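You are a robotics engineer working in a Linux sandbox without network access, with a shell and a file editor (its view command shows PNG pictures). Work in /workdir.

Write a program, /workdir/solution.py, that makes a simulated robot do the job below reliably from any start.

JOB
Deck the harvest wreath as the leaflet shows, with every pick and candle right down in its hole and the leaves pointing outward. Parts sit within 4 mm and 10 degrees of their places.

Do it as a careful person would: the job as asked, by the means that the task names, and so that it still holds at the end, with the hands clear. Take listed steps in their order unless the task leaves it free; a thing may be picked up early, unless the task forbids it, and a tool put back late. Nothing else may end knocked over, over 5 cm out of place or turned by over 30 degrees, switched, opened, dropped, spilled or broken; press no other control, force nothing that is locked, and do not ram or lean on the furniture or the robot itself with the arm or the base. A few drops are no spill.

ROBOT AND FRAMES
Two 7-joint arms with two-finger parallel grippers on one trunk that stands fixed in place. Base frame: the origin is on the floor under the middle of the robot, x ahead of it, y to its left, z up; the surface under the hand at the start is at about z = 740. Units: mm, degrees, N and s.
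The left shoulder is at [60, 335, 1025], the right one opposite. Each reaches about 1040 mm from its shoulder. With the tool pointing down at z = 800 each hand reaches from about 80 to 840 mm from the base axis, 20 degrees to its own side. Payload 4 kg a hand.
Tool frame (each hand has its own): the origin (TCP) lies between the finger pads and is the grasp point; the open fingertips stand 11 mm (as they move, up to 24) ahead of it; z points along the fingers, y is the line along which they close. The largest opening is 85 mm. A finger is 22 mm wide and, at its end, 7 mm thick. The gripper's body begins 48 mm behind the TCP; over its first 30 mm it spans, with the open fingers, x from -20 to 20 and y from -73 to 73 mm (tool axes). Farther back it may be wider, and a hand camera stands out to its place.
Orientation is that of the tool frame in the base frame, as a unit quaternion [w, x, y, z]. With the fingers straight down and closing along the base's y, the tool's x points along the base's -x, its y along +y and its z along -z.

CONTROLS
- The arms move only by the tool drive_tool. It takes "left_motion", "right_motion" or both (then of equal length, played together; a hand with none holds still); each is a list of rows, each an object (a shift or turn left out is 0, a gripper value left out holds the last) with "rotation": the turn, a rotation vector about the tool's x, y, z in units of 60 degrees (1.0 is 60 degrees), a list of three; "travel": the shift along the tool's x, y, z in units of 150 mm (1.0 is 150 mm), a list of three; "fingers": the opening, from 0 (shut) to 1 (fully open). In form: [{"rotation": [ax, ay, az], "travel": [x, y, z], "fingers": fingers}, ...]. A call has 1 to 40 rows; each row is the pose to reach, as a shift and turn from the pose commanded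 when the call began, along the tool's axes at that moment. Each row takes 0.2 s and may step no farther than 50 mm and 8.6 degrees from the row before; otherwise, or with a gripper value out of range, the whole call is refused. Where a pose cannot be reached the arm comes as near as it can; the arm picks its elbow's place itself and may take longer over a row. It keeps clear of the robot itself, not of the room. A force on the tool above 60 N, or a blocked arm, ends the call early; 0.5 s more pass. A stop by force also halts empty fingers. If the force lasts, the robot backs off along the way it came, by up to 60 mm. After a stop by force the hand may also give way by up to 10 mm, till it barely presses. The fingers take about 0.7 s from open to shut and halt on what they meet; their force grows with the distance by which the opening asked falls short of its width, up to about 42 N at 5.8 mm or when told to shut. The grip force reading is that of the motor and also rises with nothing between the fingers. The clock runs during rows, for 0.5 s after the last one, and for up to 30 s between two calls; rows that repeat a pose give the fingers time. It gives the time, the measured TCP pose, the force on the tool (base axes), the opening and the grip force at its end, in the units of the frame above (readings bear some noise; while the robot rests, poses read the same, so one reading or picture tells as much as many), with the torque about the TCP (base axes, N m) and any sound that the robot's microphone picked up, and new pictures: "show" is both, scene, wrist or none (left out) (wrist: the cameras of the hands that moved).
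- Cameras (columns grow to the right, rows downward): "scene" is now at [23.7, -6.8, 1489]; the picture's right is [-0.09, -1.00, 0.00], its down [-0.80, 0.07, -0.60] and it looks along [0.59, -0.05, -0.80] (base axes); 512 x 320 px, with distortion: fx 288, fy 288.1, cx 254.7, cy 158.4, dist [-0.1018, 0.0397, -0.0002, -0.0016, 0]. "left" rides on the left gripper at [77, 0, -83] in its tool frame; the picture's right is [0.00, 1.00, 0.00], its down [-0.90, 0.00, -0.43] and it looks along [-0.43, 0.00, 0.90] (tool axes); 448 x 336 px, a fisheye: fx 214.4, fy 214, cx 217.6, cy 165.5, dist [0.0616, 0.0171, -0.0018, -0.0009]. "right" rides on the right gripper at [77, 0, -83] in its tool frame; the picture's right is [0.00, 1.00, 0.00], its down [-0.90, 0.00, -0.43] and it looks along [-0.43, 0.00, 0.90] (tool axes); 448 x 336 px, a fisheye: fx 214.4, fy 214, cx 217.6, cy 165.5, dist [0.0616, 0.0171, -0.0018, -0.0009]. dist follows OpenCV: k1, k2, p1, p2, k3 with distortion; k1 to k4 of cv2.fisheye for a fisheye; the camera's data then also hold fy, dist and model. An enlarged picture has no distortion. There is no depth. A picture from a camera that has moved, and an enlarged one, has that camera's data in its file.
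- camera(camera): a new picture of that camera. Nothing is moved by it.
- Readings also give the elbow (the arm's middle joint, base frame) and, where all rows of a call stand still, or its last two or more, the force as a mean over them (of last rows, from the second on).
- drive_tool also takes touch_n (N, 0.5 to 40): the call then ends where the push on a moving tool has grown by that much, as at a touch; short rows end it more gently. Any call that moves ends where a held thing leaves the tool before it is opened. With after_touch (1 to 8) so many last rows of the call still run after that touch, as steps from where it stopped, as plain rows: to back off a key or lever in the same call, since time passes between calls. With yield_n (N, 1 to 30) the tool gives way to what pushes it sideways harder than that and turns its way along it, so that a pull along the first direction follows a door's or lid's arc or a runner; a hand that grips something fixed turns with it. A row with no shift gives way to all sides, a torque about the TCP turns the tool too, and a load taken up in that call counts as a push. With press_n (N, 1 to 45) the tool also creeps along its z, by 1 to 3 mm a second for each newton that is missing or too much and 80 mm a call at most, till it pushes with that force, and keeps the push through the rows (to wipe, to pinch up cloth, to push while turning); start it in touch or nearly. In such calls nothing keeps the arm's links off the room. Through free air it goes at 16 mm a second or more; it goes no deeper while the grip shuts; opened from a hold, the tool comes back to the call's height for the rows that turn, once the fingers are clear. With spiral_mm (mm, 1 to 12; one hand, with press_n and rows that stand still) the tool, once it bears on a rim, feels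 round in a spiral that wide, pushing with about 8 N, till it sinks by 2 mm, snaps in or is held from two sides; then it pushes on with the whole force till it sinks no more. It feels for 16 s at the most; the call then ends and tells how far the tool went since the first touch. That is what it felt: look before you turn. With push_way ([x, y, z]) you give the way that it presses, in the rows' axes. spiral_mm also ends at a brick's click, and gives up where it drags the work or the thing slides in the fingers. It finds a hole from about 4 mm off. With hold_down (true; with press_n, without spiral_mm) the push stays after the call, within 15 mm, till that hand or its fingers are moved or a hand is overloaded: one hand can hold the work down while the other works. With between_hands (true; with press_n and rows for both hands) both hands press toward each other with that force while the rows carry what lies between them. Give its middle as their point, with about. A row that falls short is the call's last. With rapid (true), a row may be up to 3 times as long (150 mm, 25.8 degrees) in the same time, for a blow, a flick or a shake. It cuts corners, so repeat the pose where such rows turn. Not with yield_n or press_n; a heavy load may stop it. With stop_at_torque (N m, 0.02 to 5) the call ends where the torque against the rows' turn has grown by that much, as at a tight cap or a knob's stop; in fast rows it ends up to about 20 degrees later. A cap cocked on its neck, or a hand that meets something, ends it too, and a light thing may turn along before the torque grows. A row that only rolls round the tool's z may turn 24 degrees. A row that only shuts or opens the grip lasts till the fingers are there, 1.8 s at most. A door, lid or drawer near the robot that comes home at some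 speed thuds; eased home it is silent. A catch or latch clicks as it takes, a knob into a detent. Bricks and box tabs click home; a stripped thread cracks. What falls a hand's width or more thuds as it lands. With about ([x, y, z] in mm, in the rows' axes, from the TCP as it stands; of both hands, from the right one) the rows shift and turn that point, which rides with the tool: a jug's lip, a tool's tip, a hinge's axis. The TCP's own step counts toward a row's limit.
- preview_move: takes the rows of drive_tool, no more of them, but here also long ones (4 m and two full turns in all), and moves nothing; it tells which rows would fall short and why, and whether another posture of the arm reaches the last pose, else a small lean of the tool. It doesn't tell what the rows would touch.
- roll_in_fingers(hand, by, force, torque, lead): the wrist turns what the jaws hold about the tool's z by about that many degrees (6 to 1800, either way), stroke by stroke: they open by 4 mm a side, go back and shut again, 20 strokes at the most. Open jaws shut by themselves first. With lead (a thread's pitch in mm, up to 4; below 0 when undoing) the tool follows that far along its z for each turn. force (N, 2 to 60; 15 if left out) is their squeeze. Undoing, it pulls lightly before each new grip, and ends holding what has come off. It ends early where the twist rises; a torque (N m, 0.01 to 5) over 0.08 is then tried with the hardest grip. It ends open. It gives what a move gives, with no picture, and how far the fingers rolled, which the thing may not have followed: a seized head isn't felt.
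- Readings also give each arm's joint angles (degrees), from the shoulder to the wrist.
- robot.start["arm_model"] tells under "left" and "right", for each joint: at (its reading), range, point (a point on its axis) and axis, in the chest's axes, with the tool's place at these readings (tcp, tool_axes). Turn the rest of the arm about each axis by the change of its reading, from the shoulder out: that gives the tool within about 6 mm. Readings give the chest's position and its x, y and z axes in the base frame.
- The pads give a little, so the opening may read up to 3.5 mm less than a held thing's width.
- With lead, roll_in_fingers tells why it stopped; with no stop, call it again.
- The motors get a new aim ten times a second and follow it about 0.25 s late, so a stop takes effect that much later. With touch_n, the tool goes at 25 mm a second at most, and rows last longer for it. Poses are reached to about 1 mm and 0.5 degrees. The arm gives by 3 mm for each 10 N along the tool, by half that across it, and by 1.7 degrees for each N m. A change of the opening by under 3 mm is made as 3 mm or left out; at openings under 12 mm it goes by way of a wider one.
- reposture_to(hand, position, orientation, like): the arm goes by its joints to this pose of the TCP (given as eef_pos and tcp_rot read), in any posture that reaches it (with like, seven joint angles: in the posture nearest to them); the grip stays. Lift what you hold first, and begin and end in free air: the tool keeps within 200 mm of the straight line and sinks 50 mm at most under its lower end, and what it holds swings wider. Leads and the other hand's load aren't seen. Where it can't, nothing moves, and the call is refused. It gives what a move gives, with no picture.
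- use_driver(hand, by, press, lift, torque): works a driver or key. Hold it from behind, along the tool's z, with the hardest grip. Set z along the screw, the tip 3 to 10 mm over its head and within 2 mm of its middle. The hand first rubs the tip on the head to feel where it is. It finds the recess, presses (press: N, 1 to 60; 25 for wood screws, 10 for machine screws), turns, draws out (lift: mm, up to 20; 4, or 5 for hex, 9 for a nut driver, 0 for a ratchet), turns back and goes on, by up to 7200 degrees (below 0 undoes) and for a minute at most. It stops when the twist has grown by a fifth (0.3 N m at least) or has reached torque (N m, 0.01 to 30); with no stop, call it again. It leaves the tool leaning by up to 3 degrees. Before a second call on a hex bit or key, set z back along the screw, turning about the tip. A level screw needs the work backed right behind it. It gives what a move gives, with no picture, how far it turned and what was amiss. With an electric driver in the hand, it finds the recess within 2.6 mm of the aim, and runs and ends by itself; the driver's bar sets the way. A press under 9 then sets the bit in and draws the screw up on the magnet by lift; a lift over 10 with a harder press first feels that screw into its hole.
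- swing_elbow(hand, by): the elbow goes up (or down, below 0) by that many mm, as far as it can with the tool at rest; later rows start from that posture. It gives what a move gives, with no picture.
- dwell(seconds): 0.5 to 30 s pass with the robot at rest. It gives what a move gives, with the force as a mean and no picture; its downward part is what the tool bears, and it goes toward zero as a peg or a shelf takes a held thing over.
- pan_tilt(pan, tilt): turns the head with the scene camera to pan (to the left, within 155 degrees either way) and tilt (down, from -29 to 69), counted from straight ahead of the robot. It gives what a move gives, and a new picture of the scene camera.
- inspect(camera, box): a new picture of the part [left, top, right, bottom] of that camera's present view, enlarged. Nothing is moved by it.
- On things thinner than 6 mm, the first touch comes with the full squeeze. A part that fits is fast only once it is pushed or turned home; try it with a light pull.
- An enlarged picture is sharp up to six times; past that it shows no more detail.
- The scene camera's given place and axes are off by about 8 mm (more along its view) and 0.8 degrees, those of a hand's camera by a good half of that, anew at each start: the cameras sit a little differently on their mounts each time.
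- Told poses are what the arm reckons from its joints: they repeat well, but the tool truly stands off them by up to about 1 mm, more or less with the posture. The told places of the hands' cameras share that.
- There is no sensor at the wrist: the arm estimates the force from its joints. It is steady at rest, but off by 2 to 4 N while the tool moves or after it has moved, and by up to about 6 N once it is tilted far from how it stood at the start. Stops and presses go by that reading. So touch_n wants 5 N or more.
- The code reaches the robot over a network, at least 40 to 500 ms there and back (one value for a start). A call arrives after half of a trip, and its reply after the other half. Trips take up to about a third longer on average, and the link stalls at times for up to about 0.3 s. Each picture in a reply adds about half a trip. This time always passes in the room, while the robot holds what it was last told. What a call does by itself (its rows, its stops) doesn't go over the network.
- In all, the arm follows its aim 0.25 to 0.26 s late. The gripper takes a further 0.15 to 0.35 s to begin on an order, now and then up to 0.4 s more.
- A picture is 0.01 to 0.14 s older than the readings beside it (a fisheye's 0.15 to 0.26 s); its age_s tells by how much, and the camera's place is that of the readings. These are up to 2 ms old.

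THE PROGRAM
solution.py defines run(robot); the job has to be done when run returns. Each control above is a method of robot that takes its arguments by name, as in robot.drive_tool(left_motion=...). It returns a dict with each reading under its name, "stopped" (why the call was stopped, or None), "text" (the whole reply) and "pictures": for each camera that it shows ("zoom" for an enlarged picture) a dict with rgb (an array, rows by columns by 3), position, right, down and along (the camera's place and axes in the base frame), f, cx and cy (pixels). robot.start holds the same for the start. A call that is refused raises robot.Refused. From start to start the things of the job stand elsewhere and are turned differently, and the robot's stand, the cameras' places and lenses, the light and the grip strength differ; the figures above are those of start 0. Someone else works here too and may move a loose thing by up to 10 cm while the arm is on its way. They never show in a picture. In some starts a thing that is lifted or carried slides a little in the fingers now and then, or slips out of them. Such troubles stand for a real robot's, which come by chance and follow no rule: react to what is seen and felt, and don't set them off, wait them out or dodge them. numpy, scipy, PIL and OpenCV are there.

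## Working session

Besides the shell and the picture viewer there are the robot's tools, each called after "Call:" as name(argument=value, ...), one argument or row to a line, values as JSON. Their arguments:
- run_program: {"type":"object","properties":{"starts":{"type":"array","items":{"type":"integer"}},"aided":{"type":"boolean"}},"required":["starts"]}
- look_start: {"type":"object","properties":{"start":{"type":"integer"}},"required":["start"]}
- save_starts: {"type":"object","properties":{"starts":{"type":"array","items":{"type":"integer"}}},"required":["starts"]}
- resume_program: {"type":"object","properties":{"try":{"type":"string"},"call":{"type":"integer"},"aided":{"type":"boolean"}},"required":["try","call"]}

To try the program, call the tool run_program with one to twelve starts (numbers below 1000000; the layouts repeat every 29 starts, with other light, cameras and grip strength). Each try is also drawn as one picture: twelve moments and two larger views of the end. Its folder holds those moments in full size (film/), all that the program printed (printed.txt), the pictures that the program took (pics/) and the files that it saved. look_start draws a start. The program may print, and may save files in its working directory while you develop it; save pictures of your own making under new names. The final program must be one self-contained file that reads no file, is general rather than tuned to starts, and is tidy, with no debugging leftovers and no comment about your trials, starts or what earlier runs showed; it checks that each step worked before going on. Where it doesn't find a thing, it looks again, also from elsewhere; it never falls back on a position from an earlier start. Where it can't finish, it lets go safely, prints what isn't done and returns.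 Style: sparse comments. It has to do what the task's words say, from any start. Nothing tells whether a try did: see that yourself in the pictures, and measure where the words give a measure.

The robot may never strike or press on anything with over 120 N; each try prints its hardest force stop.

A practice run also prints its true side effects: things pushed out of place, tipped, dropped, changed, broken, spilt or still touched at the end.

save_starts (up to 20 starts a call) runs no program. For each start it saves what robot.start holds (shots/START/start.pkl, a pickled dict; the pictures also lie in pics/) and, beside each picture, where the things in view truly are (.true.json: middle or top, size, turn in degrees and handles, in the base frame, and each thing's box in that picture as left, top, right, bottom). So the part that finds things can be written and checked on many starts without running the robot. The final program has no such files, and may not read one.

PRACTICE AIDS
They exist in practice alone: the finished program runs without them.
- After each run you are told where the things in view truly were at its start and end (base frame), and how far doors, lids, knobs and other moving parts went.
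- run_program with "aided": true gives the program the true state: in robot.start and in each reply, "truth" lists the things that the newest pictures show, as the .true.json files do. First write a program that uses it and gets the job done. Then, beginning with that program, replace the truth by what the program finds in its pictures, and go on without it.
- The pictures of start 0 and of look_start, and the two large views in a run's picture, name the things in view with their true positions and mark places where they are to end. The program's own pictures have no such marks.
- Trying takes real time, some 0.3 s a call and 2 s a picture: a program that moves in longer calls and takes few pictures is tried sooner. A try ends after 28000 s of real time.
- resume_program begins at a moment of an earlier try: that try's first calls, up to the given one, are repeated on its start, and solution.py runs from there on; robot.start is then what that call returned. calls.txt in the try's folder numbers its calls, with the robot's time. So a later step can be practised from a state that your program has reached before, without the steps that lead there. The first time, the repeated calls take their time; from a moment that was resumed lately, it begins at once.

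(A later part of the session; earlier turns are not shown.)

```bash
cd /workdir && cat src/s1_geom.py src/s2_ring.py
```

```text
"""Decks the harvest wreath: pumpkins, pine cones, leaves, then candles."""
import itertools
from functools import lru_cache

import cv2
import numpy as np
from scipy.ndimage import gaussian_filter, maximum_filter
from scipy.optimize import least_squares
from scipy.spatial import ConvexHull
from scipy.spatial.transform import Rotation

# ---------------------------------------------------------------- geometry

UP = np.array([0.0, 0.0, 1.0])
norm = np.linalg.norm


def unit(v):
    v = np.asarray(v, float)
    return v / np.maximum(norm(v, axis=-1, keepdims=True), 1e-9)


def turn(degrees):
    return Rotation.from_rotvec(np.asarray(degrees, float), degrees=True).as_matrix()


def frame(R=np.eye(3), p=(0, 0, 0)):
    R, p = np.asarray(R, float), np.asarray(p, float)
    T = np.zeros(np.broadcast_shapes(R.shape[:-2], p.shape[:-1]) + (4, 4))
    T[..., :3, :3], T[..., :3, 3], T[..., 3, 3] = R, p, 1
    return T


def from_axes(axes, p):
    return frame(Rotation.from_matrix(np.array(axes, float).T).as_matrix(), p)


def spin(axis, degrees):
    return frame(turn(np.multiply.outer(degrees, np.eye(3)[axis])))


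def shift(p):
    return frame(p=p)


def inv(T):
    R = np.swapaxes(T[..., :3, :3], -1, -2)
    return frame(R, -(R @ T[..., :3, 3:])[..., 0])


def carry(T, X):
    """Points X (n, 3) or one point, moved by one pose or by many."""
    X = np.asarray(X)
    if X.ndim == 1:
        return T[..., :3, :3] @ X + T[..., :3, 3]
    return X @ np.swapaxes(T[..., :3, :3], -1, -2) + T[..., None, :3, 3]


def angle(a, b):
    return np.degrees(np.arccos(np.clip((unit(a) * unit(b)).sum(-1), -1, 1)))


def rotation_between(A, B):
    trace = (A[..., :3, :3] * B[..., :3, :3]).sum((-1, -2))
    return np.degrees(np.arccos(np.clip((trace - 1) / 2, -1, 1)))


def wrap(degrees, period=360):
    return (degrees + period / 2) % period - period / 2


def heading(T):
    return np.degrees(np.arctan2(T[1, 0], T[0, 0]))


def level(x, y, z, yaw):
    return frame(turn(yaw * UP), (x, y, z))


def pointing(z):
    """Poses whose z is the given direction."""
    z = unit(z)
    x = unit(np.cross(np.where(np.abs(z[..., 1:2]) < 0.9, (0, 1, 0), (1, 0, 0)), z))
    return frame(np.stack([x, np.cross(z, x), z], -1))


def swung(pose, pivot, direction):
    """The pose turned about a pivot, by the shortest way, till its z has that direction."""
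    rotation = turn(unit(np.cross(pose[:3, 2], direction)) * angle(pose[:3, 2], direction))
    return frame(rotation, pivot) @ shift(-pivot) @ pose


def circle(n):
    a = np.arange(n) * 2 * np.pi / n
    return np.c_[np.cos(a), np.sin(a), np.zeros(n)]


def directions(n):
    i = np.arange(n)
    z = 1 - (2 * i + 1) / n
    r = np.sqrt(1 - z * z)
    return np.c_[r * np.cos(2.39996 * i), r * np.sin(2.39996 * i), z]


def lattice(*axes):
    return np.stack(np.meshgrid(*axes, indexing='ij'), -1).astype(float)


def box_distance(X, lo, hi):
    x, y, z = (np.maximum(lo[i] - X[..., i], X[..., i] - hi[i]) for i in range(3))
    outside = np.sqrt(np.maximum(x, 0) ** 2 + np.maximum(y, 0) ** 2 + np.maximum(z, 0) ** 2)
    return outside + np.minimum(np.maximum(np.maximum(x, y), z), 0)


def box_corners(lo, hi):
    return lattice(*zip(lo, hi)).reshape(-1, 3)


def box_surface(lo, hi, step):
    X = lattice(*[np.linspace(a, b, int(np.ceil((b - a) / step)) + 1) for a, b in zip(lo, hi)]).reshape(-1, 3)
    return X[box_distance(X, lo, hi) > -1e-6]


class Outline:
    """Signed distance to a plane polygon."""

    def __init__(self, polygon):
        self.origin = polygon.min(0) - 45
        size = ((np.ptp(polygon, axis=0) + 90) * 4).astype(int)
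        inside = np.zeros(size[::-1], np.uint8)
        cv2.fillPoly(inside, [np.round((polygon - self.origin) * 4).astype(np.int32)], 1)
        self.table = (cv2.distanceTransform(1 - inside, cv2.DIST_L2, 0) - cv2.distanceTransform(inside, cv2.DIST_L2, 0)) / 4

    def __call__(self, a, b):
        i = np.clip(((b - self.origin[1]) * 4 + 0.5).astype(int), 0, self.table.shape[0] - 1)
        j = np.clip(((a - self.origin[0]) * 4 + 0.5).astype(int), 0, self.table.shape[1] - 1)
        return self.table[i, j]


def mirrored(half):
    half = np.array(half, float)
    return np.r_[half, half[::-1] * (-1, 1)]


class Lathe:
    """A round piece about the part's z, given as (radius, height) pairs."""
    convex = True

    def __init__(self, colour, profile, rough=0.3):
        self.colour, self.profile, self.rough = colour, np.array(profile, float), rough
        self.outline = Outline(mirrored(profile))
        self.vertices = np.concatenate([circle(20) * r + UP * z for r, z in profile])
        r, z = self.profile.T
        heights = np.linspace(z[0], z[-1], int(np.ptp(z) / 4) + 2)
        self.surface = np.concatenate([circle(12) * np.interp(h, z, r) + UP * h for h in heights])
        self.middle = UP * np.average(heights, weights=np.interp(heights, z, r))

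    def distance(self, X):
        return self.outline(np.hypot(X[..., 0], X[..., 1]), X[..., 2])

    def nearness(self, eye):
        return self.middle[2] * np.sign(eye[2] - 30)


class Blade:
    """The leaf itself: a dished sheet that rises along the part's x."""
    convex, rough = False, 0.5
    HALF = [(3, -0.5), (6.5, -3), (10, -2), (13.3, 0.5), (17, 1.8), (20, 3.3), (18, 7.3), (14.7, 11), (18.5, 14.7),
            (20.3, 18.5), (22.4, 26.3), (14.7, 27.2), (7.7, 24.3), (7.3, 29.5), (5.6, 34.3), (0.2, 42)]
    ROOT = shift((7, 0, 32)) @ spin(1, -35.0)

    def __init__(self, colour):
        self.colour = colour
        edge = mirrored(self.HALF)
        self.outline = Outline(edge)
        self.vertices = self.on_sheet(edge)
        inner = lattice(np.arange(-20, 21, 4), np.arange(0, 41, 4)).reshape(-1, 2)
        inner = self.on_sheet(inner[self.outline(*inner.T) < -1])
        self.surface = np.r_[self.vertices, inner]
        self.middle = inner.mean(0)

    @staticmethod
    def dish(across, along):
        return 0.0034 * np.minimum((along - 19) ** 2, 600) + 0.0058 * np.minimum(across ** 2, 520) - 1.6

    def on_sheet(self, P):
        return carry(self.ROOT, np.c_[P[:, 1], P[:, 0], self.dish(*P.T)])

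    def distance(self, X):
        along, across, off = np.moveaxis(carry(inv(self.ROOT), X), -1, 0)
        return np.hypot(np.maximum(self.outline(across, along), 0), off - self.dish(across, along)) - 1

    def nearness(self, eye):
        return 99 * np.sign(eye[0] - 7)


class Shape:
    """A kind of part. Its origin is the tip that goes into the hole; the first piece is the showy one.

    It is gripped within a span of heights, where it has that width. Rests are the tilts at which it can be laid down.
    """

    def __init__(self, name, pieces, span, width, rests, depth=18, blob=8):
        self.name, self.pieces, self.depth, self.blob = name, pieces, depth, blob
        self.span, self.width, self.rests = span, width, rests
        self.round = pieces[0].convex
        self.surface = np.concatenate([p.surface for p in pieces])
        self.middle, self.anchor = pieces[0].middle, np.mean(span) * UP
        self.radius = norm(self.surface - self.middle, axis=1).max()

    def turned_by(self, A, B):
        return angle(A[..., :3, 2], B[..., :3, 2]) if self.round else rotation_between(A, B)

    def moved_by(self, A, B):
        return norm(carry(A, self.anchor) - carry(B, self.anchor), axis=-1)

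    def distance(self, X):
        return np.min([piece.distance(X) for piece in self.pieces], 0)


PIN = Lathe('pin', [(3, 0), (4, 2), (4, 18)])
STEM = Lathe('stem', [(2.9, 44), (2.2, 52)])
SLEEVE = Lathe('sleeve', [(7.5, 18), (7.5, 33.7), (6, 34.7)])
PUMPKIN = [(7, 18), (12.5, 19.9), (15.5, 22), (17.5, 26.5), (17.9, 32), (17.4, 37), (15.8, 41.5), (10, 45)]
CONE = [(10, 18), (14.4, 27), (16, 37), (14.8, 47), (10.5, 57), (5, 66), (1, 69)]
CANDLE = [(10.5, 0), (10.5, 78), (9, 84), (2, 87)]
SHAPES = {
    'orange': Shape('orange pumpkin', (Lathe('orange', PUMPKIN, 0.6), PIN, STEM), (29, 34), 36.7, (60, 75)),
    'white': Shape('white pumpkin', (Lathe('white', PUMPKIN, 0.6), PIN, STEM), (29, 34), 36.7, (60, 75)),
    'cone': Shape('pine cone', (Lathe('cone', CONE, 1.0), PIN), (33, 43), 33.7, (72,)),
    'red': Shape('red leaf', (Blade('red'), SLEEVE, PIN), (20, 34), 15.0, (55, 70, 85, 100, 112), blob=6),
    'yellow': Shape('yellow leaf', (Blade('yellow'), SLEEVE, PIN), (20, 34), 15.0, (55, 70, 85, 100, 112), blob=6),
    'candle': Shape('candle', (Lathe('wax', CANDLE),), (40, 78), 20.7, (0, 90), depth=21, blob=7),
}

# The leaflet's view from above, clockwise from the far hole, and its steps.
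PATTERN = ['orange', 'red', 'candle', 'cone', 'white', 'yellow', 'candle', 'cone'] * 2
STEPS = [('white', 'orange'), ('cone',), ('yellow', 'red'), ('candle',)]

# The ring's frame is the middle of its top face; each hole's x points outward.
RING_TOP, RING_HEIGHT = 775.0, 26.0
HOLES = spin(2, -22.5 * np.arange(16)) @ shift((102, 0, 0))
RIMS = np.array([14.7 if kind == 'candle' else 8.4 for kind in PATTERN])

# The board's frame is the middle of its top face.
BOARD_SIZE, BOARD_THICK, RACK_HEIGHT = np.array([140.0, 340.0]), 9.0, 20.0
RACK_HOLES = np.array([[(a, side * y, RACK_HEIGHT), (b, side * y, RACK_HEIGHT)] for side in (-1, 1)
                       for a, b, y in ((-105, -35, 190), (-105, -35, 275), (35, 105, 190), (40, 105, 275))], float)
RACKS = [(a - (edge, edge, RACK_HEIGHT), b + (edge, edge, 0)) for (a, b), edge in zip(RACK_HOLES, (13.3, 13.3, 13.3, 20.5) * 2)]
LEAFLET_FOOT, LEAFLET_LEAN, LEAFLET_SIZE = 170.0, 30.0, (210.0, 300.0)


def tip_reach(opening):
    """How far the fingertips stand ahead of the TCP."""
    return 11 + 57.15 * (np.sqrt(1 - ((opening / 2 - 5.4) / 57.15) ** 2) - 0.76)


def hand_boxes(narrow, wide):
    """The gripper as (lo, hi, sampling step), over all openings from narrow to wide."""
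    a, b, front, back = narrow / 2, wide / 2, tip_reach(narrow), tip_reach(wide)
    finger = [((-11, a, back - 39), (11, b + 7, front), 3.5),
              ((-8, a + 7, back - 45), (8, b + 13.5, front - 6.5), 4.5),
              ((-18, a + 1, back - 58), (18, b + 15, front - 39), 7),
              ((-14, a + 15, back - 60), (14, b + 32, front - 44), 8),
              ((-19, 0, -52), (19, min(b + 40, 72), back - 58), 10)]
    other = [((lo[0], -hi[1], lo[2]), (hi[0], -lo[1], hi[2]), step) for lo, hi, step in finger]
    body = [((-20, -71, -95), (20, 71, -48), 14),
            ((-36, -40, -150), (36, 40, -72), 18),
            ((36, -16, -125), (96, 16, -70), 14),
            ((-62, -18, -128), (-36, 18, -82), 16),
            ((36, -46, -185), (82, 46, -140), 22)]
    return finger + other + body


@lru_cache(maxsize=None)
def hand_points(narrow, wide):
    """Points all over the gripper and its wrist, each with a radius."""
    boxes = hand_boxes(narrow, wide)
    clouds = [box_surface(*box) for box in boxes] + [np.outer(np.arange(-160, -330, -30), UP)]
    radii = [max(0, box[2] - 5) * 0.35 for box in boxes] + [52]
    return np.concatenate(clouds).astype(np.float32), np.repeat(radii, [len(c) for c in clouds]).astype(np.float32)


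def hand_corners(width):
    corners = np.concatenate([box_corners(lo, hi) for lo, hi, _ in hand_boxes(width, width + 4)])
    return corners[ConvexHull(corners).vertices].astype(np.float32)


def hand_distance(X, narrow, wide):
    wrist = np.hypot(np.hypot(X[..., 0], X[..., 1]), X[..., 2] - np.clip(X[..., 2], -320, -160)) - 50
    return np.min([box_distance(X, lo, hi) for lo, hi, _ in hand_boxes(narrow, wide)] + [wrist], 0)


class Part:
    def __init__(self, kind, pose, quality=0.0, evidence=0.0):
        self.kind, self.shape, self.pose = kind, SHAPES[kind], pose
        self.quality, self.evidence = quality, evidence
        self.hole = None

    @property
    def middle(self):
        return carry(self.pose, self.shape.middle)

    @property
    def tilt(self):
        return angle(self.pose[:3, 2], UP)


class World:
    """What stands on the table, as distances."""
    FAR = 30.0

    def __init__(self, ring):
        self.ring = ring
        self.board = shift(-RING_HEIGHT * UP) @ level(*ring[:3, 3], 0)
        # Till the leaflet has been seen, the whole strip behind the board is kept clear.
        self.leaflet = self.board @ shift((LEAFLET_FOOT - 10, 0, -BOARD_THICK))
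        self.leaflet_width = LEAFLET_SIZE[0] + 70
        self.parts = []

    @property
    def table(self):
        return self.board[2, 3] - BOARD_THICK

    def seat(self, hole):
        return self.ring @ HOLES[hole] @ shift(-SHAPES[PATTERN[hole]].depth * UP)

    def empty_holes(self, kinds=SHAPES):
        filled = [part.hole for part in self.parts]
        return [hole for hole, kind in enumerate(PATTERN) if kind in kinds and hole not in filled]

    def loose(self, kinds=SHAPES):
        return [part for part in self.parts if part.kind in kinds and part.hole is None]

    def seating(self, part, hole=None):
        """How far the part stands beside the hole's middle, how far above its seat, and by how much it is turned."""
        hole = part.hole if hole is None else hole
        x, y, z = carry(inv(part.pose), self.mouths()[hole])
        astray = 0 if part.shape.round else heading(inv(self.seat(hole)) @ part.pose)
        return np.array([np.hypot(x, y), part.shape.depth - z, abs(astray)])

    def sits_right(self, part):
        return (self.seating(part) < (4.5, 2.8, 6.5)).all()

    def note_seats(self):
        """Gives their holes to those parts that stand in one of their kind."""
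        for part in self.loose():
            for hole in self.empty_holes([part.kind]):
                aside, high, _ = self.seating(part, hole)
                if aside < 4.5 and -5 < high < part.shape.depth - 2 and part.tilt < 18:
                    part.hole = hole

    def move_ring(self, ring):
        for part in self.parts:
            if part.hole is not None:
                part.pose = ring @ inv(self.ring) @ part.pose
        self.ring = ring

    def mouths(self):
        """The middles of all holes in the ring and the racks."""
        return np.r_[(self.ring @ HOLES)[:, :3, 3], carry(self.board, RACK_HOLES.reshape(-1, 3))]

    def sunk(self, pose):
        """How deep a part at this pose stands in a hole."""
        mouths = self.mouths()
        x, y, z = carry(inv(pose), mouths[norm(mouths - pose[:3, 3], axis=1).argmin()])
        return z if np.hypot(x, y) < 5 and 2 < z < 27 and pose[2, 2] > 0.9 else 0.0

    def seats_near(self, shape, middle):
        """Upright poses in those holes that put the part's middle near this place."""
        poses = []
        for mouth in self.mouths():
            pose = level(*mouth - shape.depth * UP, np.degrees(np.arctan2(*(middle - mouth)[1::-1])))
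            if norm((carry(pose, shape.middle) - middle) * (1, 1, 0.3)) < 12:
                poses.append(pose)
        return poses

    def leaflet_distance(self, X):
        L = carry(inv(self.leaflet @ spin(1, LEAFLET_LEAN)).astype(X.dtype), X)
        return box_distance(L, (0, -self.leaflet_width, -99), (150, self.leaflet_width, LEAFLET_SIZE[1]))

    def fixed_distance(self, X):
        B = carry(inv(self.board).astype(X.dtype), X)
        d = np.minimum(X[:, 2] - self.table, self.leaflet_distance(X))
        low = np.flatnonzero(B[:, 2] < RING_HEIGHT + 20 + self.FAR)
        if len(low):
            B, R = B[low], X[low] - self.ring[:3, 3]
            section = np.c_[np.hypot(R[:, 0], R[:, 1]), np.zeros(len(R)), R[:, 2]]
            near = np.minimum(box_distance(section, (81, -99, -22), (123, 99, -4)) - 4.5,
                              box_distance(B, (*-BOARD_SIZE, -99), (*BOARD_SIZE, 0)))
            lo, hi = B.min(0) - self.FAR, B.max(0) + self.FAR
            for box in RACKS:
                if (box[0] < hi).all() and (box[1] > lo).all():
                    near = np.minimum(near, box_distance(B, *box))
            d[low] = np.minimum(d[low], near)
        return d

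    def parts_distance(self, X, skip=None):
        d = np.full(len(X), self.FAR * 3)
        low = np.flatnonzero(X[:, 2] < self.table + 105 + self.FAR * 3)
        L = X[low]
        for part in self.parts:
            if part is not skip:
                off = L - part.middle.astype(X.dtype)
                rough = np.sqrt(np.einsum('ij,ij->i', off, off)) - part.shape.radius
                near = np.flatnonzero(rough < 15)
                rough[near] = part.shape.distance(carry(inv(part.pose), L[near]))
                d[low] = np.minimum(d[low], rough)
        return d

    def distance(self, X, skip=None):
        flat = X.reshape(-1, 3)
        return np.minimum(self.fixed_distance(flat), self.parts_distance(flat, skip)).reshape(X.shape[:-1])

    def hand_clearance(self, tools, narrow, wide, skip=None):
        points, radii = hand_points(round(narrow), round(wide))
        return (self.distance(carry(tools.astype(np.float32), points), skip) - radii).min(-1)


# ---------------------------------------------------------------- pictures, ring and board

def camera_pose(picture):
    return from_axes([picture['right'], picture['down'], picture['along']], picture['position'])


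TABLE, BOARD, MOSS = (141, 160, 140), (180, 152, 113), (140, 144, 80)


def tones(rgb):
    """Redness, blueness and brightness, on a log scale."""
    r, g, b = np.moveaxis(np.log(np.asarray(rgb, np.float32) + 8), -1, 0)
    return np.stack([r - g, b - g, g], -1)


def balanced(rgb):
    """The picture without its colour cast, judged by the table, the board and the moss."""
    usual, gain = np.array([TABLE, BOARD, MOSS], float), np.ones(3)
    pixels = rgb[::6, ::6].reshape(-1, 3) + 1.0
    for reach in (0.16, 0.1, 0.06, 0.05):
        apart = norm((tones(pixels * gain)[:, None] - tones(usual)) * (1, 1, 0.12), axis=-1)
        plain = apart.min(1) < reach
        if plain.mean() > 0.05:
            gain = np.median(usual[apart.argmin(1)[plain]] / pixels[plain], 0)
    return (rgb * (1 + (gain / gain.mean() - 1) * (1 - (rgb / 255) ** 6))).astype(np.float32)


class View:
    """An undistorted picture, its camera's pose and where no gripper hides the scene."""

    def __init__(self, rgb, f, centre, pose, open=None):
        self.rgb, self.f, self.centre, self.pose = rgb, f, np.array(centre, float), pose
        self.open = np.ones(rgb.shape[:2], np.uint8) if open is None else open

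    @classmethod
    def of(cls, picture, pose):
        return cls(balanced(picture['rgb']), picture['f'], (picture['cx'], picture['cy']), pose)

    def hide_hand(self, tool, opening):
        for lo, hi, _ in hand_boxes(opening, opening)[:11]:
            corners = carry(tool, box_corners(np.subtract(lo, 1), np.add(hi, 1)))
            if self.depth(corners).min() > 5:
                cv2.fillConvexPoly(self.open, cv2.convexHull(self.project(corners).astype(np.int32)), 0)

    def close_up(self, target, radius, grain):
        """The same view turned to the target, with so many mm to a pixel there."""
        n = int(radius / grain)
        near = View(self.rgb, norm(target - self.eye) / grain, (n, n), shift(self.eye) @ pointing(target - self.eye))
        uv = self.project(self.eye + 500 * near.rays(lattice(*[np.arange(2 * n + 1)] * 2)[..., ::-1]))
        blur = 0.4 * self.f / near.f
        near.rgb = lookup(cv2.GaussianBlur(self.rgb, (0, 0), blur) if blur > 0.6 else self.rgb, uv)
        near.open = (lookup(self.open.astype(np.float32), uv) > 0.99).astype(np.uint8)
        return near

    @property
    def eye(self):
        return self.pose[:3, 3]

    def depth(self, X):
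        return (X - self.eye) @ self.pose[:3, 2]

    def project(self, X):
        x = (X - self.eye) @ self.pose[:3, :3]
        return x[..., :2] / np.maximum(x[..., 2:], 1) * self.f + self.centre

    def rays(self, uv):
        return unit(np.concatenate([(uv - self.centre) / self.f, np.ones(uv.shape[:-1] + (1,))], -1) @ self.pose[:3, :3].T)

    def on_plane(self, uv, z):
        d = self.rays(uv)
        return self.eye + d * ((z - self.eye[2]) / d[..., 2:])

    def sample(self, X, image=None):
        return lookup(self.rgb if image is None else image, self.project(X))

    def shows(self, X):
        return self.sample(X, self.open) > 0


def lookup(image, uv):
    flat = uv.reshape(-1, 2).astype(np.float32)
    padded = np.resize(flat, (len(flat) // 1024 + 1, 1024, 2))
    values = cv2.remap(image, padded, None, cv2.INTER_LINEAR).reshape((-1,) + image.shape[2:])
    return values[:len(flat)].reshape(uv.shape[:-1] + image.shape[2:])


def is_moss(rgb):
    r, g, b = np.moveaxis(rgb, -1, 0)
    return (r < 1.1 * g) & (r > 0.7 * g) & (b < 0.72 * g) & (g > 35)


def spot_ring(view, around, reach):
    """The middle of the ring's green top, or None."""
    steps = np.arange(-reach - 150, reach + 150, 2.0)
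    X = lattice(around[0] + steps, around[1] + steps, [around[2]])[:, :, 0]
    moss = is_moss(view.sample(X)).astype(np.float32)
    r = norm(lattice(np.arange(-146, 147, 2), np.arange(-146, 147, 2)), axis=-1)
    band, beside = np.abs(r - 102) < 19, np.abs(np.abs(r - 102) - 35) < 9
    score = cv2.filter2D(moss, -1, band / band.sum() - beside / beside.sum(), borderType=cv2.BORDER_CONSTANT)
    return X[np.unravel_index(score.argmax(), score.shape)] if score.max() > 0.2 else None


def find_rim(view, centre, radius, reach):
    """The middle of a hole's brass rim in the ring's top plane, or None."""
    spokes = circle(40)
    if view.shows(centre + spokes * radius).mean() < 0.4:
        return None
    steps = np.arange(-reach, reach + 0.1, 0.6)
    tries = centre + lattice(steps, steps, [0]).reshape(-1, 1, 3)

    def on_rim(centres):
        outside, inside = view.sample(centres + spokes * (radius + 1.6)), view.sample(centres + spokes * (radius - 1.1))
        step = (inside - outside) / (outside[..., 1:2] + 10)
        brass = (step[..., 0] - step[..., 1] > 0.06) | (step[..., 0] > 0.15)
        return is_moss(outside) & brass & (step[..., 0] > -0.2)

    centre = tries[cv2.GaussianBlur(on_rim(tries).sum(1).astype(np.float32).reshape(len(steps), -1), (0, 0), 0.8).argmax(), 0]
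    radii = radius + np.arange(-1.1, 1.51, 0.1)
    for _ in range(3):
        good = spokes[on_rim(centre)]
        if len(good) < 20:
            return None
        slope = norm(np.gradient(view.sample(centre + good[:, None] * radii[:, None]), axis=1), axis=2) ** 4 + 1e-9
        edge = (slope * radii).sum(1) / slope.sum(1)
        fit = least_squares(lambda x: np.r_[good[:, :2] @ x[:2] + x[2] - edge, x[2] - radius], (0, 0, radius),
                            loss='soft_l1', f_scale=0.1)
        centre = centre + (*fit.x[:2], 0)
    return centre if np.median(np.abs(fit.fun)) < 0.25 and abs(fit.x[2] - radius) < 0.9 else None


def find_rims(view, ring, holes, reach):
    found = {i: find_rim(view, (ring @ HOLES[i])[:3, 3], RIMS[i], reach) for i in holes}
    holes = [i for i in found if found[i] is not None]
    return holes, np.array([found[i] for i in holes])


def find_ring(view, ring, holes, reach):
    """Those of these empty holes that show in a view of the whole ring, and their middles."""
    middle = spot_ring(view, ring[:3, 3], reach)
    if middle is None:
        return [], []
    rings = shift(middle) @ spin(2, heading(ring) + np.arange(-45, 45, 0.5))
    inner = np.concatenate([carry(HOLES[i], circle(12) * RIMS[i] * k) for i in holes for k in (0.15, 0.4)])
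    light = view.sample(carry(rings, inner))[..., 1].mean(1)
    darkest = [i for i in np.argsort(light) if light[i] == light[max(i - 20, 0):i + 21].min()]
    return max((find_rims(view, rings[i], holes, 6) for i in darkest[:4]), key=lambda found: len(found[0]))


def adjust_ring(ring, holes, centres):
    """The ring moved in its plane so that these holes lie at these centres."""
    def posed(x):
        return shift((x[0], x[1], 0)) @ ring @ spin(2, x[2])

    def misses(x):
        return np.r_[((posed(x) @ HOLES[holes])[:, :2, 3] - centres[:, :2]).ravel(), 0.2 * x[2]]

    return posed(least_squares(misses, np.zeros(3), loss='soft_l1', f_scale=0.3).x)


def calibrate(sightings, ring):
    """From rims seen in several views: the ring's pose, the camera's error on its mount and the worst miss."""
    def unpack(x):
        return level(*x[:4]), frame(turn(x[7:]), x[4:7])

    def misses(x):
        posed, error = unpack(x)
        out = [0.6 * (x[2] - RING_TOP), 0.12 * x[4:7], 1.2 * x[7:]]
        for view, holes, uv in sightings:
            seen = carry(inv(view.pose @ error), (posed @ HOLES[holes])[:, :3, 3])
            miss = seen[:, :2] - (uv - view.centre) / view.f * seen[:, 2:]
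            out += [3 * (miss - miss.mean(0)).ravel(), 2 * miss.mean(0)]
        return np.hstack(out)

    start = np.r_[ring[:3, 3], heading(ring), np.zeros(6)]
    start = least_squares(misses, start, loss='soft_l1').x
    fit = least_squares(misses, start, loss='cauchy', f_scale=1.5)
    return *unpack(fit.x), np.abs(fit.fun[7:]).max() / 2


def surfaces(view):
    """Masks of the table, of wood and of paper."""
    red, blue, light = np.moveaxis(tones(cv2.blur(view.rgb, (3, 3))), -1, 0)
    masks = (red < -0.04) & (blue > -0.3), (red > 0.06) & (red < 0.3) & (blue < -0.2), (red > -0.02) & (blue > -0.2) & (light > 4.8)
    return [(mask * view.open).astype(np.float32) for mask in masks]


def align(views, borders, pose, points, normals, thickness):
    """The pose slid over the table till these edge points lie where each view's border map falls from 1 to -1."""
    for reach in (50, 20, 8, 5):
        P, N, s = carry(pose, points), normals @ pose[:3, :3].T, np.linspace(-reach, reach, 41)
        rows, offsets = [], []
        for view, border in zip(views, borders):
            edge = P - np.outer(((view.eye - P) * N).sum(1) > 0, thickness * UP)
            side = view.sample(edge[:, None] + N[:, None] * s[:, None], border)
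            crossing = np.cumsum(side, 1).argmax(1)
            near = np.take_along_axis(side, np.clip(crossing[:, None] + (-6, -2, 3, 7), 0, 40), 1)
            good = near @ (1, 1, -1, -1) > 3
            rows.append(np.c_[normals[:, :2], np.cross(points, normals)[:, 2] * np.pi / 180][good])
            offsets.append(s[crossing[good]] + reach / 40)
        rows, offsets = np.concatenate(rows), np.concatenate(offsets)
        if len(rows) < 20:
            return None
        x = least_squares(lambda x: np.r_[rows @ x - offsets, 0.01 * x], np.zeros(3), loss='soft_l1', f_scale=0.5).x
        pose = pose @ level(x[0], x[1], 0, x[2])
    return pose


def find_board(views, board):
    borders = [wood - table for table, wood, _ in map(surfaces, views)]
    (a, b), t = BOARD_SIZE, np.linspace(-0.95, 0.95, 40)[:, None]
    sides = [((a, 0, 0), (0, b, 0)), ((-a, 0, 0), (0, b, 0)), ((0, b, 0), (a, 0, 0)), ((0, -b, 0), (a, 0, 0))]
    points = np.concatenate([middle + t * along for middle, along in sides])
    return align(views, borders, board, points, np.repeat(unit([middle for middle, _ in sides]), 40, 0), BOARD_THICK)


def find_leaflet(views, leaflet):
    """The middle of the leaflet's foot, or None."""
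    borders = [paper - table for table, _, paper in map(surfaces, views)]
    across = np.outer(np.arange(-320, 321, 4), (0, 1, 0))
    leaflet = align(views, borders, leaflet, across[20:-20:2], np.tile((-1, 0, 0), (len(across[20:-20:2]), 1)), 0)
    if leaflet is None:
        return None
    margin = carry(leaflet @ spin(1, LEAFLET_LEAN), across + 4 * UP)
    paper = np.sign(sum(view.sample(margin, border) for view, border in zip(views, borders)))
    return leaflet @ shift(across[np.convolve(paper, np.ones(int(LEAFLET_SIZE[0] / 2)), 'same').argmax()])
```

```bash
cd /workdir && cat src/s3_parts.py
```

```text
# ---------------------------------------------------------------- parts in pictures

# Each material from its shadow to its highlight, and how far it strays in redness and blueness.
SHADES = {
    'orange': ([(105, 52, 13), (200, 105, 31), (235, 156, 76), (255, 195, 115)], (0.07, 0.12)),
    'white': ([(110, 96, 72), (199, 183, 154), (230, 227, 212), (255, 255, 250)], (0.03, 0.045)),
    'stem': ([(45, 38, 18), (108, 95, 55), (160, 148, 98)], (0.1, 0.16)),
    'cone': ([(25, 14, 6), (59, 40, 26), (115, 83, 58), (170, 126, 92)], (0.055, 0.065)),
    'red': ([(110, 38, 25), (199, 71, 47), (226, 98, 62), (250, 135, 105)], (0.12, 0.11)),
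    'yellow': ([(120, 88, 22), (226, 174, 58), (250, 212, 85), (255, 248, 135)], (0.06, 0.13)),
    'sleeve': ([(45, 31, 21), (89, 64, 47), (141, 102, 79), (175, 130, 100)], (0.035, 0.035)),
    'wax': ([(95, 70, 33), (163, 128, 67), (213, 176, 100), (250, 228, 145), (255, 254, 205), (255, 255, 232)], (0.04, 0.06)),
    'pin': ([(80, 63, 42), (201, 170, 124), (250, 220, 165), (255, 245, 200)], (0.035, 0.04)),
    'rack': ([(80, 58, 32), (125, 93, 56), (229, 191, 131), (255, 228, 166), (255, 248, 190)], (0.035, 0.05)),
    'table': ([(30, 35, 28), TABLE, (190, 210, 190)], (0.03, 0.03)),
    'moss': ([(30, 32, 17), MOSS, (175, 180, 105)], (0.03, 0.05)),
}
TONE_FIRST, TONE_STEP, TONE_BINS = np.array([-0.4, -1.9, 2.2]), np.array([0.025, 0.035, 0.1]), (76, 64, 38)
SURE = 2.5


def tone_bins(rgb):
    index = np.round((tones(rgb) - TONE_FIRST) / TONE_STEP).astype(int)
    return np.ravel_multi_index(np.moveaxis(index, -1, 0), TONE_BINS, mode='clip')


def density(bins, spread):
    counts = np.bincount(bins.ravel(), minlength=np.prod(TONE_BINS)).reshape(TONE_BINS).astype(np.float32)
    return gaussian_filter(counts / max(bins.size, 1), spread / TONE_STEP, mode='constant').ravel()


@lru_cache(maxsize=None)
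def material(colour):
    shades, spread = SHADES[colour]
    run = np.concatenate([np.geomspace(a, b, 40) for a, b in zip(shades, shades[1:])])
    return density(tone_bins(run), np.array([*spread, 0.12]))


def odds_maps(view, colours, context):
    """For each material, the log odds that a pixel shows it rather than what the context shows."""
    bins = tone_bins(view.rgb)
    usual = density(bins[(view.open > 0) & context], np.array([0.025, 0.035, 0.1])) + 1e-5
    maps = {}
    for colour in colours:
        others = 0.02 * sum(material(other) for other in SHADES if other != colour)
        odds = np.clip(np.log((material(colour) + 5e-7) / (usual + others)), -SURE, SURE)
        maps[colour] = odds[bins] * view.open
    return maps


class Sight:
    """A close-up of one part, ready for comparing it with the part's shape."""

    def __init__(self, view, shape, middle, grain, slack=0.3):
        self.view, self.shape, self.grain, self.slack = view.close_up(middle, shape.radius + 22, grain), shape, grain, slack
        apart = norm(lattice(*[np.arange(len(self.view.rgb))] * 2) - self.view.centre, axis=-1) * grain
        maps = odds_maps(self.view, [p.colour for p in shape.pieces], apart > shape.radius + 3)
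        self.odds = [maps[p.colour] for p in shape.pieces]
        self.stack = np.array([np.zeros_like(self.odds[0])] + self.odds)

    def outlines(self, pose, sunk):
        """The pieces' outlines from the farthest to the nearest; what is sunk in a hole is left out."""
        eye = (self.view.eye - pose[:3, 3]) @ pose[:3, :3]
        for i, piece in sorted(enumerate(self.shape.pieces), key=lambda item: item[1].nearness(eye)):
            if piece.vertices[-1, 2] > sunk + 4:
                X = carry(pose, np.maximum(piece.vertices, (-99, -99, sunk)))
                uv = self.view.project(X)
                order = cv2.convexHull(uv.astype(np.float32), returnPoints=False)[:, 0] if piece.convex else slice(None)
                yield i, X[order], uv[order]

    def paint(self, outlines):
        labels = np.zeros(self.view.open.shape, np.uint8)
        for i, _, uv in outlines:
            cv2.fillPoly(labels, [(uv * 8).astype(np.int32)], i + 1, shift=3)
        return labels.ravel()

    def evidence(self, pose, sunk):
        """The odds summed over the part's picture, per square mm."""
        labels = self.paint(self.outlines(pose, sunk))
        inside = np.flatnonzero(labels)
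        return self.stack.reshape(len(self.stack), -1)[labels[inside], inside].sum() * self.grain ** 2

    def edges(self, pose, sunk, reach):
        """Points of the outline with their normals, and how far (mm) and how surely the true edge lies from them."""
        outlines = list(self.outlines(pose, sunk))
        labels, found = self.paint(outlines).reshape(self.view.open.shape), []
        layer = np.zeros(5, np.float32)
        layer[[i + 1 for i, _, _ in outlines]] = np.arange(len(outlines)) + 1
        layers, s = layer[labels], np.linspace(-reach, reach, 25)
        for rank, (i, X, uv) in enumerate(outlines, 1):
            X, step = np.r_[X, X[:1]], np.roll(uv, -1, 0) - uv
            run = np.r_[0, np.cumsum(norm(step, axis=1))] * self.grain
            at = np.arange(0.6, run[-1], 1.5)
            side = np.searchsorted(run, at) - 1
            P = X[side] + (X[side + 1] - X[side]) * ((at - run[side]) / np.diff(run)[side])[:, None]
            normals = unit(step[side, ::-1] * (1, -1)) * np.sign(cv2.contourArea(uv.astype(np.float32), True))
            lines = self.view.project(P)[:, None] + normals[:, None] * np.r_[s, -0.9, 1.2][:, None] / self.grain
            within, beyond = lookup(layers, lines[:, -2:]).T
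            keep = (within == rank) & (beyond <= rank - 1) & (lookup(self.view.open, lines[:, -2:]).min(1) > 0)
            if sunk and self.shape.pieces[i].colour == 'wax':
                # A hole's rim has nearly the colour of the wax.
                collar = carry(pose, sunk * UP)
                keep &= (norm(self.view.on_plane(lines[:, 12], collar[2]) - collar, axis=1) > 16) | (P[:, 2] > collar[2] + 50)
            lines = lines[keep, :-2]
            if not len(lines):
                continue
            odds, seen = lookup(self.odds[i], lines), lookup(self.view.open, lines)
            slope = norm(np.gradient(lookup(self.view.rgb, lines), axis=1), axis=2) * seen
            score = (np.cumsum(odds, 1) - odds / 2) * 0.3 + 3 * slope / (slope.max(1, keepdims=True) + 6 * reach / 4)
            weights = np.exp(score - score.max(1, keepdims=True))
            weights /= weights.sum(1, keepdims=True)
            offset = weights @ s
            doubt = np.sqrt(np.maximum(weights @ s ** 2 - offset ** 2, 0)) + 9 * np.maximum(np.abs(offset) - 0.8 * reach, 0)
            found.append((P[keep], normals[keep], offset, np.hypot(doubt, self.shape.pieces[i].rough), np.full(len(offset), i)))
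        return [np.concatenate(column) for column in zip(*found)] if found else None


def refine(sights, pose, sunk=0.0, reaches=(7, 5, 4, 3, 2.5, 2, 2), trust=None):
    """The pose at which the part's outlines lie on the edges in all sights, and the share that does in each.

    With trust (three mm, three degrees) the first pose counts as a measurement that is so good.
    """
    shape = sights[0].shape
    shares, drift = np.zeros(len(sights)), np.zeros(6 + 2 * len(sights))
    spread = np.r_[(5, 5, 5, 8.6, 8.6, 8.6) if trust is None else trust] * np.repeat((1, np.pi / 180), 3)
    prior = np.diag(1 / np.r_[spread, np.repeat([sight.slack for sight in sights], 2)] ** 2)
    for reach in reaches:
        middle, rows, misses, sigmas = carry(pose, shape.middle if trust is None else shape.anchor), [], [], []
        for k, sight in enumerate(sights):
            edges = sight.edges(pose, sunk, reach)
            if edges is not None:
                X, normals, offset, sigma, _ = edges
                view = sight.view
                x = carry(inv(view.pose), X)
                push = np.c_[normals, -(normals * x[:, :2]).sum(1) / x[:, 2]] @ view.pose[:3, :3].T * (view.f * sight.grain / x[:, 2:])
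                row = np.zeros((len(X), 6 + 2 * len(sights)))
                row[:, :6], row[:, 6 + 2 * k:8 + 2 * k] = np.c_[push, np.cross(X - middle, push)], normals
                rows.append(row), misses.append(offset), sigmas.append(sigma)
                shares[k] = np.mean((np.abs(offset) < 0.7 + sigma) & (sigma < 1.3))
        if not rows:
            break
        J, miss, sigma = map(np.concatenate, (rows, misses, sigmas))
        step = np.zeros(J.shape[1])
        for k in range(4):
            weights = 0.1 / sigma ** 2 / (1 + ((miss - J @ step) / (sigma + reach / (2 + 3 * k))) ** 2) ** 2
            step = np.linalg.solve(J.T @ (J * weights[:, None]) + prior, J.T @ (weights * miss) - prior @ drift)
        if trust is not None:
            drift[:6] += step[:6]
        pose = frame(turn(np.degrees(step[3:6])), middle + step[:3]) @ shift(-middle) @ pose
    return pose, shares


@lru_cache(maxsize=None)
def orientations(is_round):
    if is_round:
        return pointing(directions(260))
    return (pointing(directions(110))[:, None] @ spin(2, np.arange(0, 360, 20.0))).reshape(-1, 4, 4)


def spot_parts(views, kinds, world):
    """For each kind, the places where several views show its colour, the likeliest first."""
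    X = carry(world.board, lattice(np.arange(-480, 300, 5), np.arange(-640, 640, 5), np.arange(-6, 76, 5))).astype(np.float32)
    seen, votes = np.zeros(X.shape[:3], np.float32), np.zeros((len(kinds),) + X.shape[:3], np.float32)
    for view in views:
        shown = view.shows(X)
        if not shown.any():
            continue
        uv, scale = view.project(X[shown]), view.f / np.median(view.depth(X[shown]))
        maps = odds_maps(view, [SHAPES[kind].pieces[0].colour for kind in kinds], True)
        seen += shown
        for kind, odds, vote in zip(kinds, maps.values(), votes):
            vote[shown] += np.log(lookup(cv2.GaussianBlur((odds > 0.3).astype(np.float32), (0, 0), SHAPES[kind].blob * scale), uv) + 0.03)
    for kind, vote in zip(kinds, votes):
        score = np.exp(vote / np.maximum(seen, 1)) * (seen > 1)
        peaks = (score > 0.25) & (score == maximum_filter(score, 5))
        spots = X[peaks][np.argsort(-score[peaks])].astype(float)
        bulk = -SHAPES[kind].distance(SHAPES[kind].middle[None])[0]
        yield kind, spots[(world.fixed_distance(spots) > bulk - 7) & (world.leaflet_distance(spots) > 6)]


def best_views(views, middle, radius):
    """Up to four views that show this ball whole, sharply and from different sides."""
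    shown = {view: view.shows(middle + radius * directions(30)).mean() for view in views}
    left, chosen = [view for view in views if shown[view] > 0.55], []
    while left and len(chosen) < 4:
        def worth(view):
            apart = min([angle(view.eye - middle, other.eye - middle) for other in chosen] + [35])
            return shown[view] ** 4 * (apart + 8) * np.sqrt(view.f / view.depth(middle))
        chosen.append(max(left, key=worth))
        left.remove(chosen[-1])
    return [view for i, view in enumerate(chosen) if i < 2 or shown[view] > 0.8]


def centred(sights, middle):
    """The point that lies in the middle of the part's colour in all sights."""
    for _ in range(4):
        A, b = 0.01 * np.eye(3), 0.01 * middle
        for sight in sights:
            uv = np.argwhere(sight.odds[0] > 0.3)[:, ::-1]
            weights = np.exp(-(norm(uv - sight.view.project(middle), axis=1) * sight.grain / 24) ** 4)
            if weights.sum() > 20:
                ray = sight.view.rays(weights @ uv / weights.sum())
                across = np.eye(3) - np.outer(ray, ray)
                A, b = A + across, b + across @ sight.view.eye
        middle = np.linalg.solve(A, b)
    return middle


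def fit_part(views, kind, middle, world, guesses=()):
    """The part of this kind that best explains the views near that place, or None."""
    shape = SHAPES[kind]
    views = best_views(views, middle, 0.8 * shape.radius)
    if len(views) < 2:
        return None
    coarse = [Sight(view, shape, middle, 1.3) for view in views]
    if not shape.round:
        middle = centred(coarse, middle)
    poses = shift(middle) @ orientations(shape.round) @ shift(-shape.middle)
    poses = poses[world.fixed_distance(carry(poses, shape.surface[::9]).reshape(-1, 3)).reshape(len(poses), -1).min(1) > -11]
    scores = np.array([sum(sight.evidence(pose, 0) for sight in coarse) for pose in poses])
    starts = list(guesses) + world.seats_near(shape, middle)
    for _ in range(4 if shape.round else 7):
        if len(poses) and scores.max() > 0:
            starts.append(poses[scores.argmax()])
            other = shape.turned_by(poses, starts[-1]) > 35
            poses, scores = poses[other], scores[other]
    fine = [Sight(view, shape, middle, 0.5) for view in views]
    fits = [judged(fine, kind, refine(fine, pose, world.sunk(pose))[0], world) for pose in starts]
    return max(fits, key=lambda part: part.evidence, default=None)


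def judged(sights, kind, pose, world):
    """The part at this pose, with how well the pictures and the things around it bear that out."""
    sunk, surface = world.sunk(pose), SHAPES[kind].surface
    pose, shares = refine(sights, pose, sunk, (2,))
    gap = world.fixed_distance(carry(pose, surface[surface[:, 2] > (sunk + 3 if sunk else -1)])).min()
    astray = max(-gap - 2.5, 0) + (0 if sunk else max(gap - 4, 0))
    evidence = np.mean([sight.evidence(pose, sunk) for sight in sights]) / SURE + 400 * shares.mean() - 25 * astray - 8 * astray ** 2
    return Part(kind, pose, shares.mean(), evidence)
```

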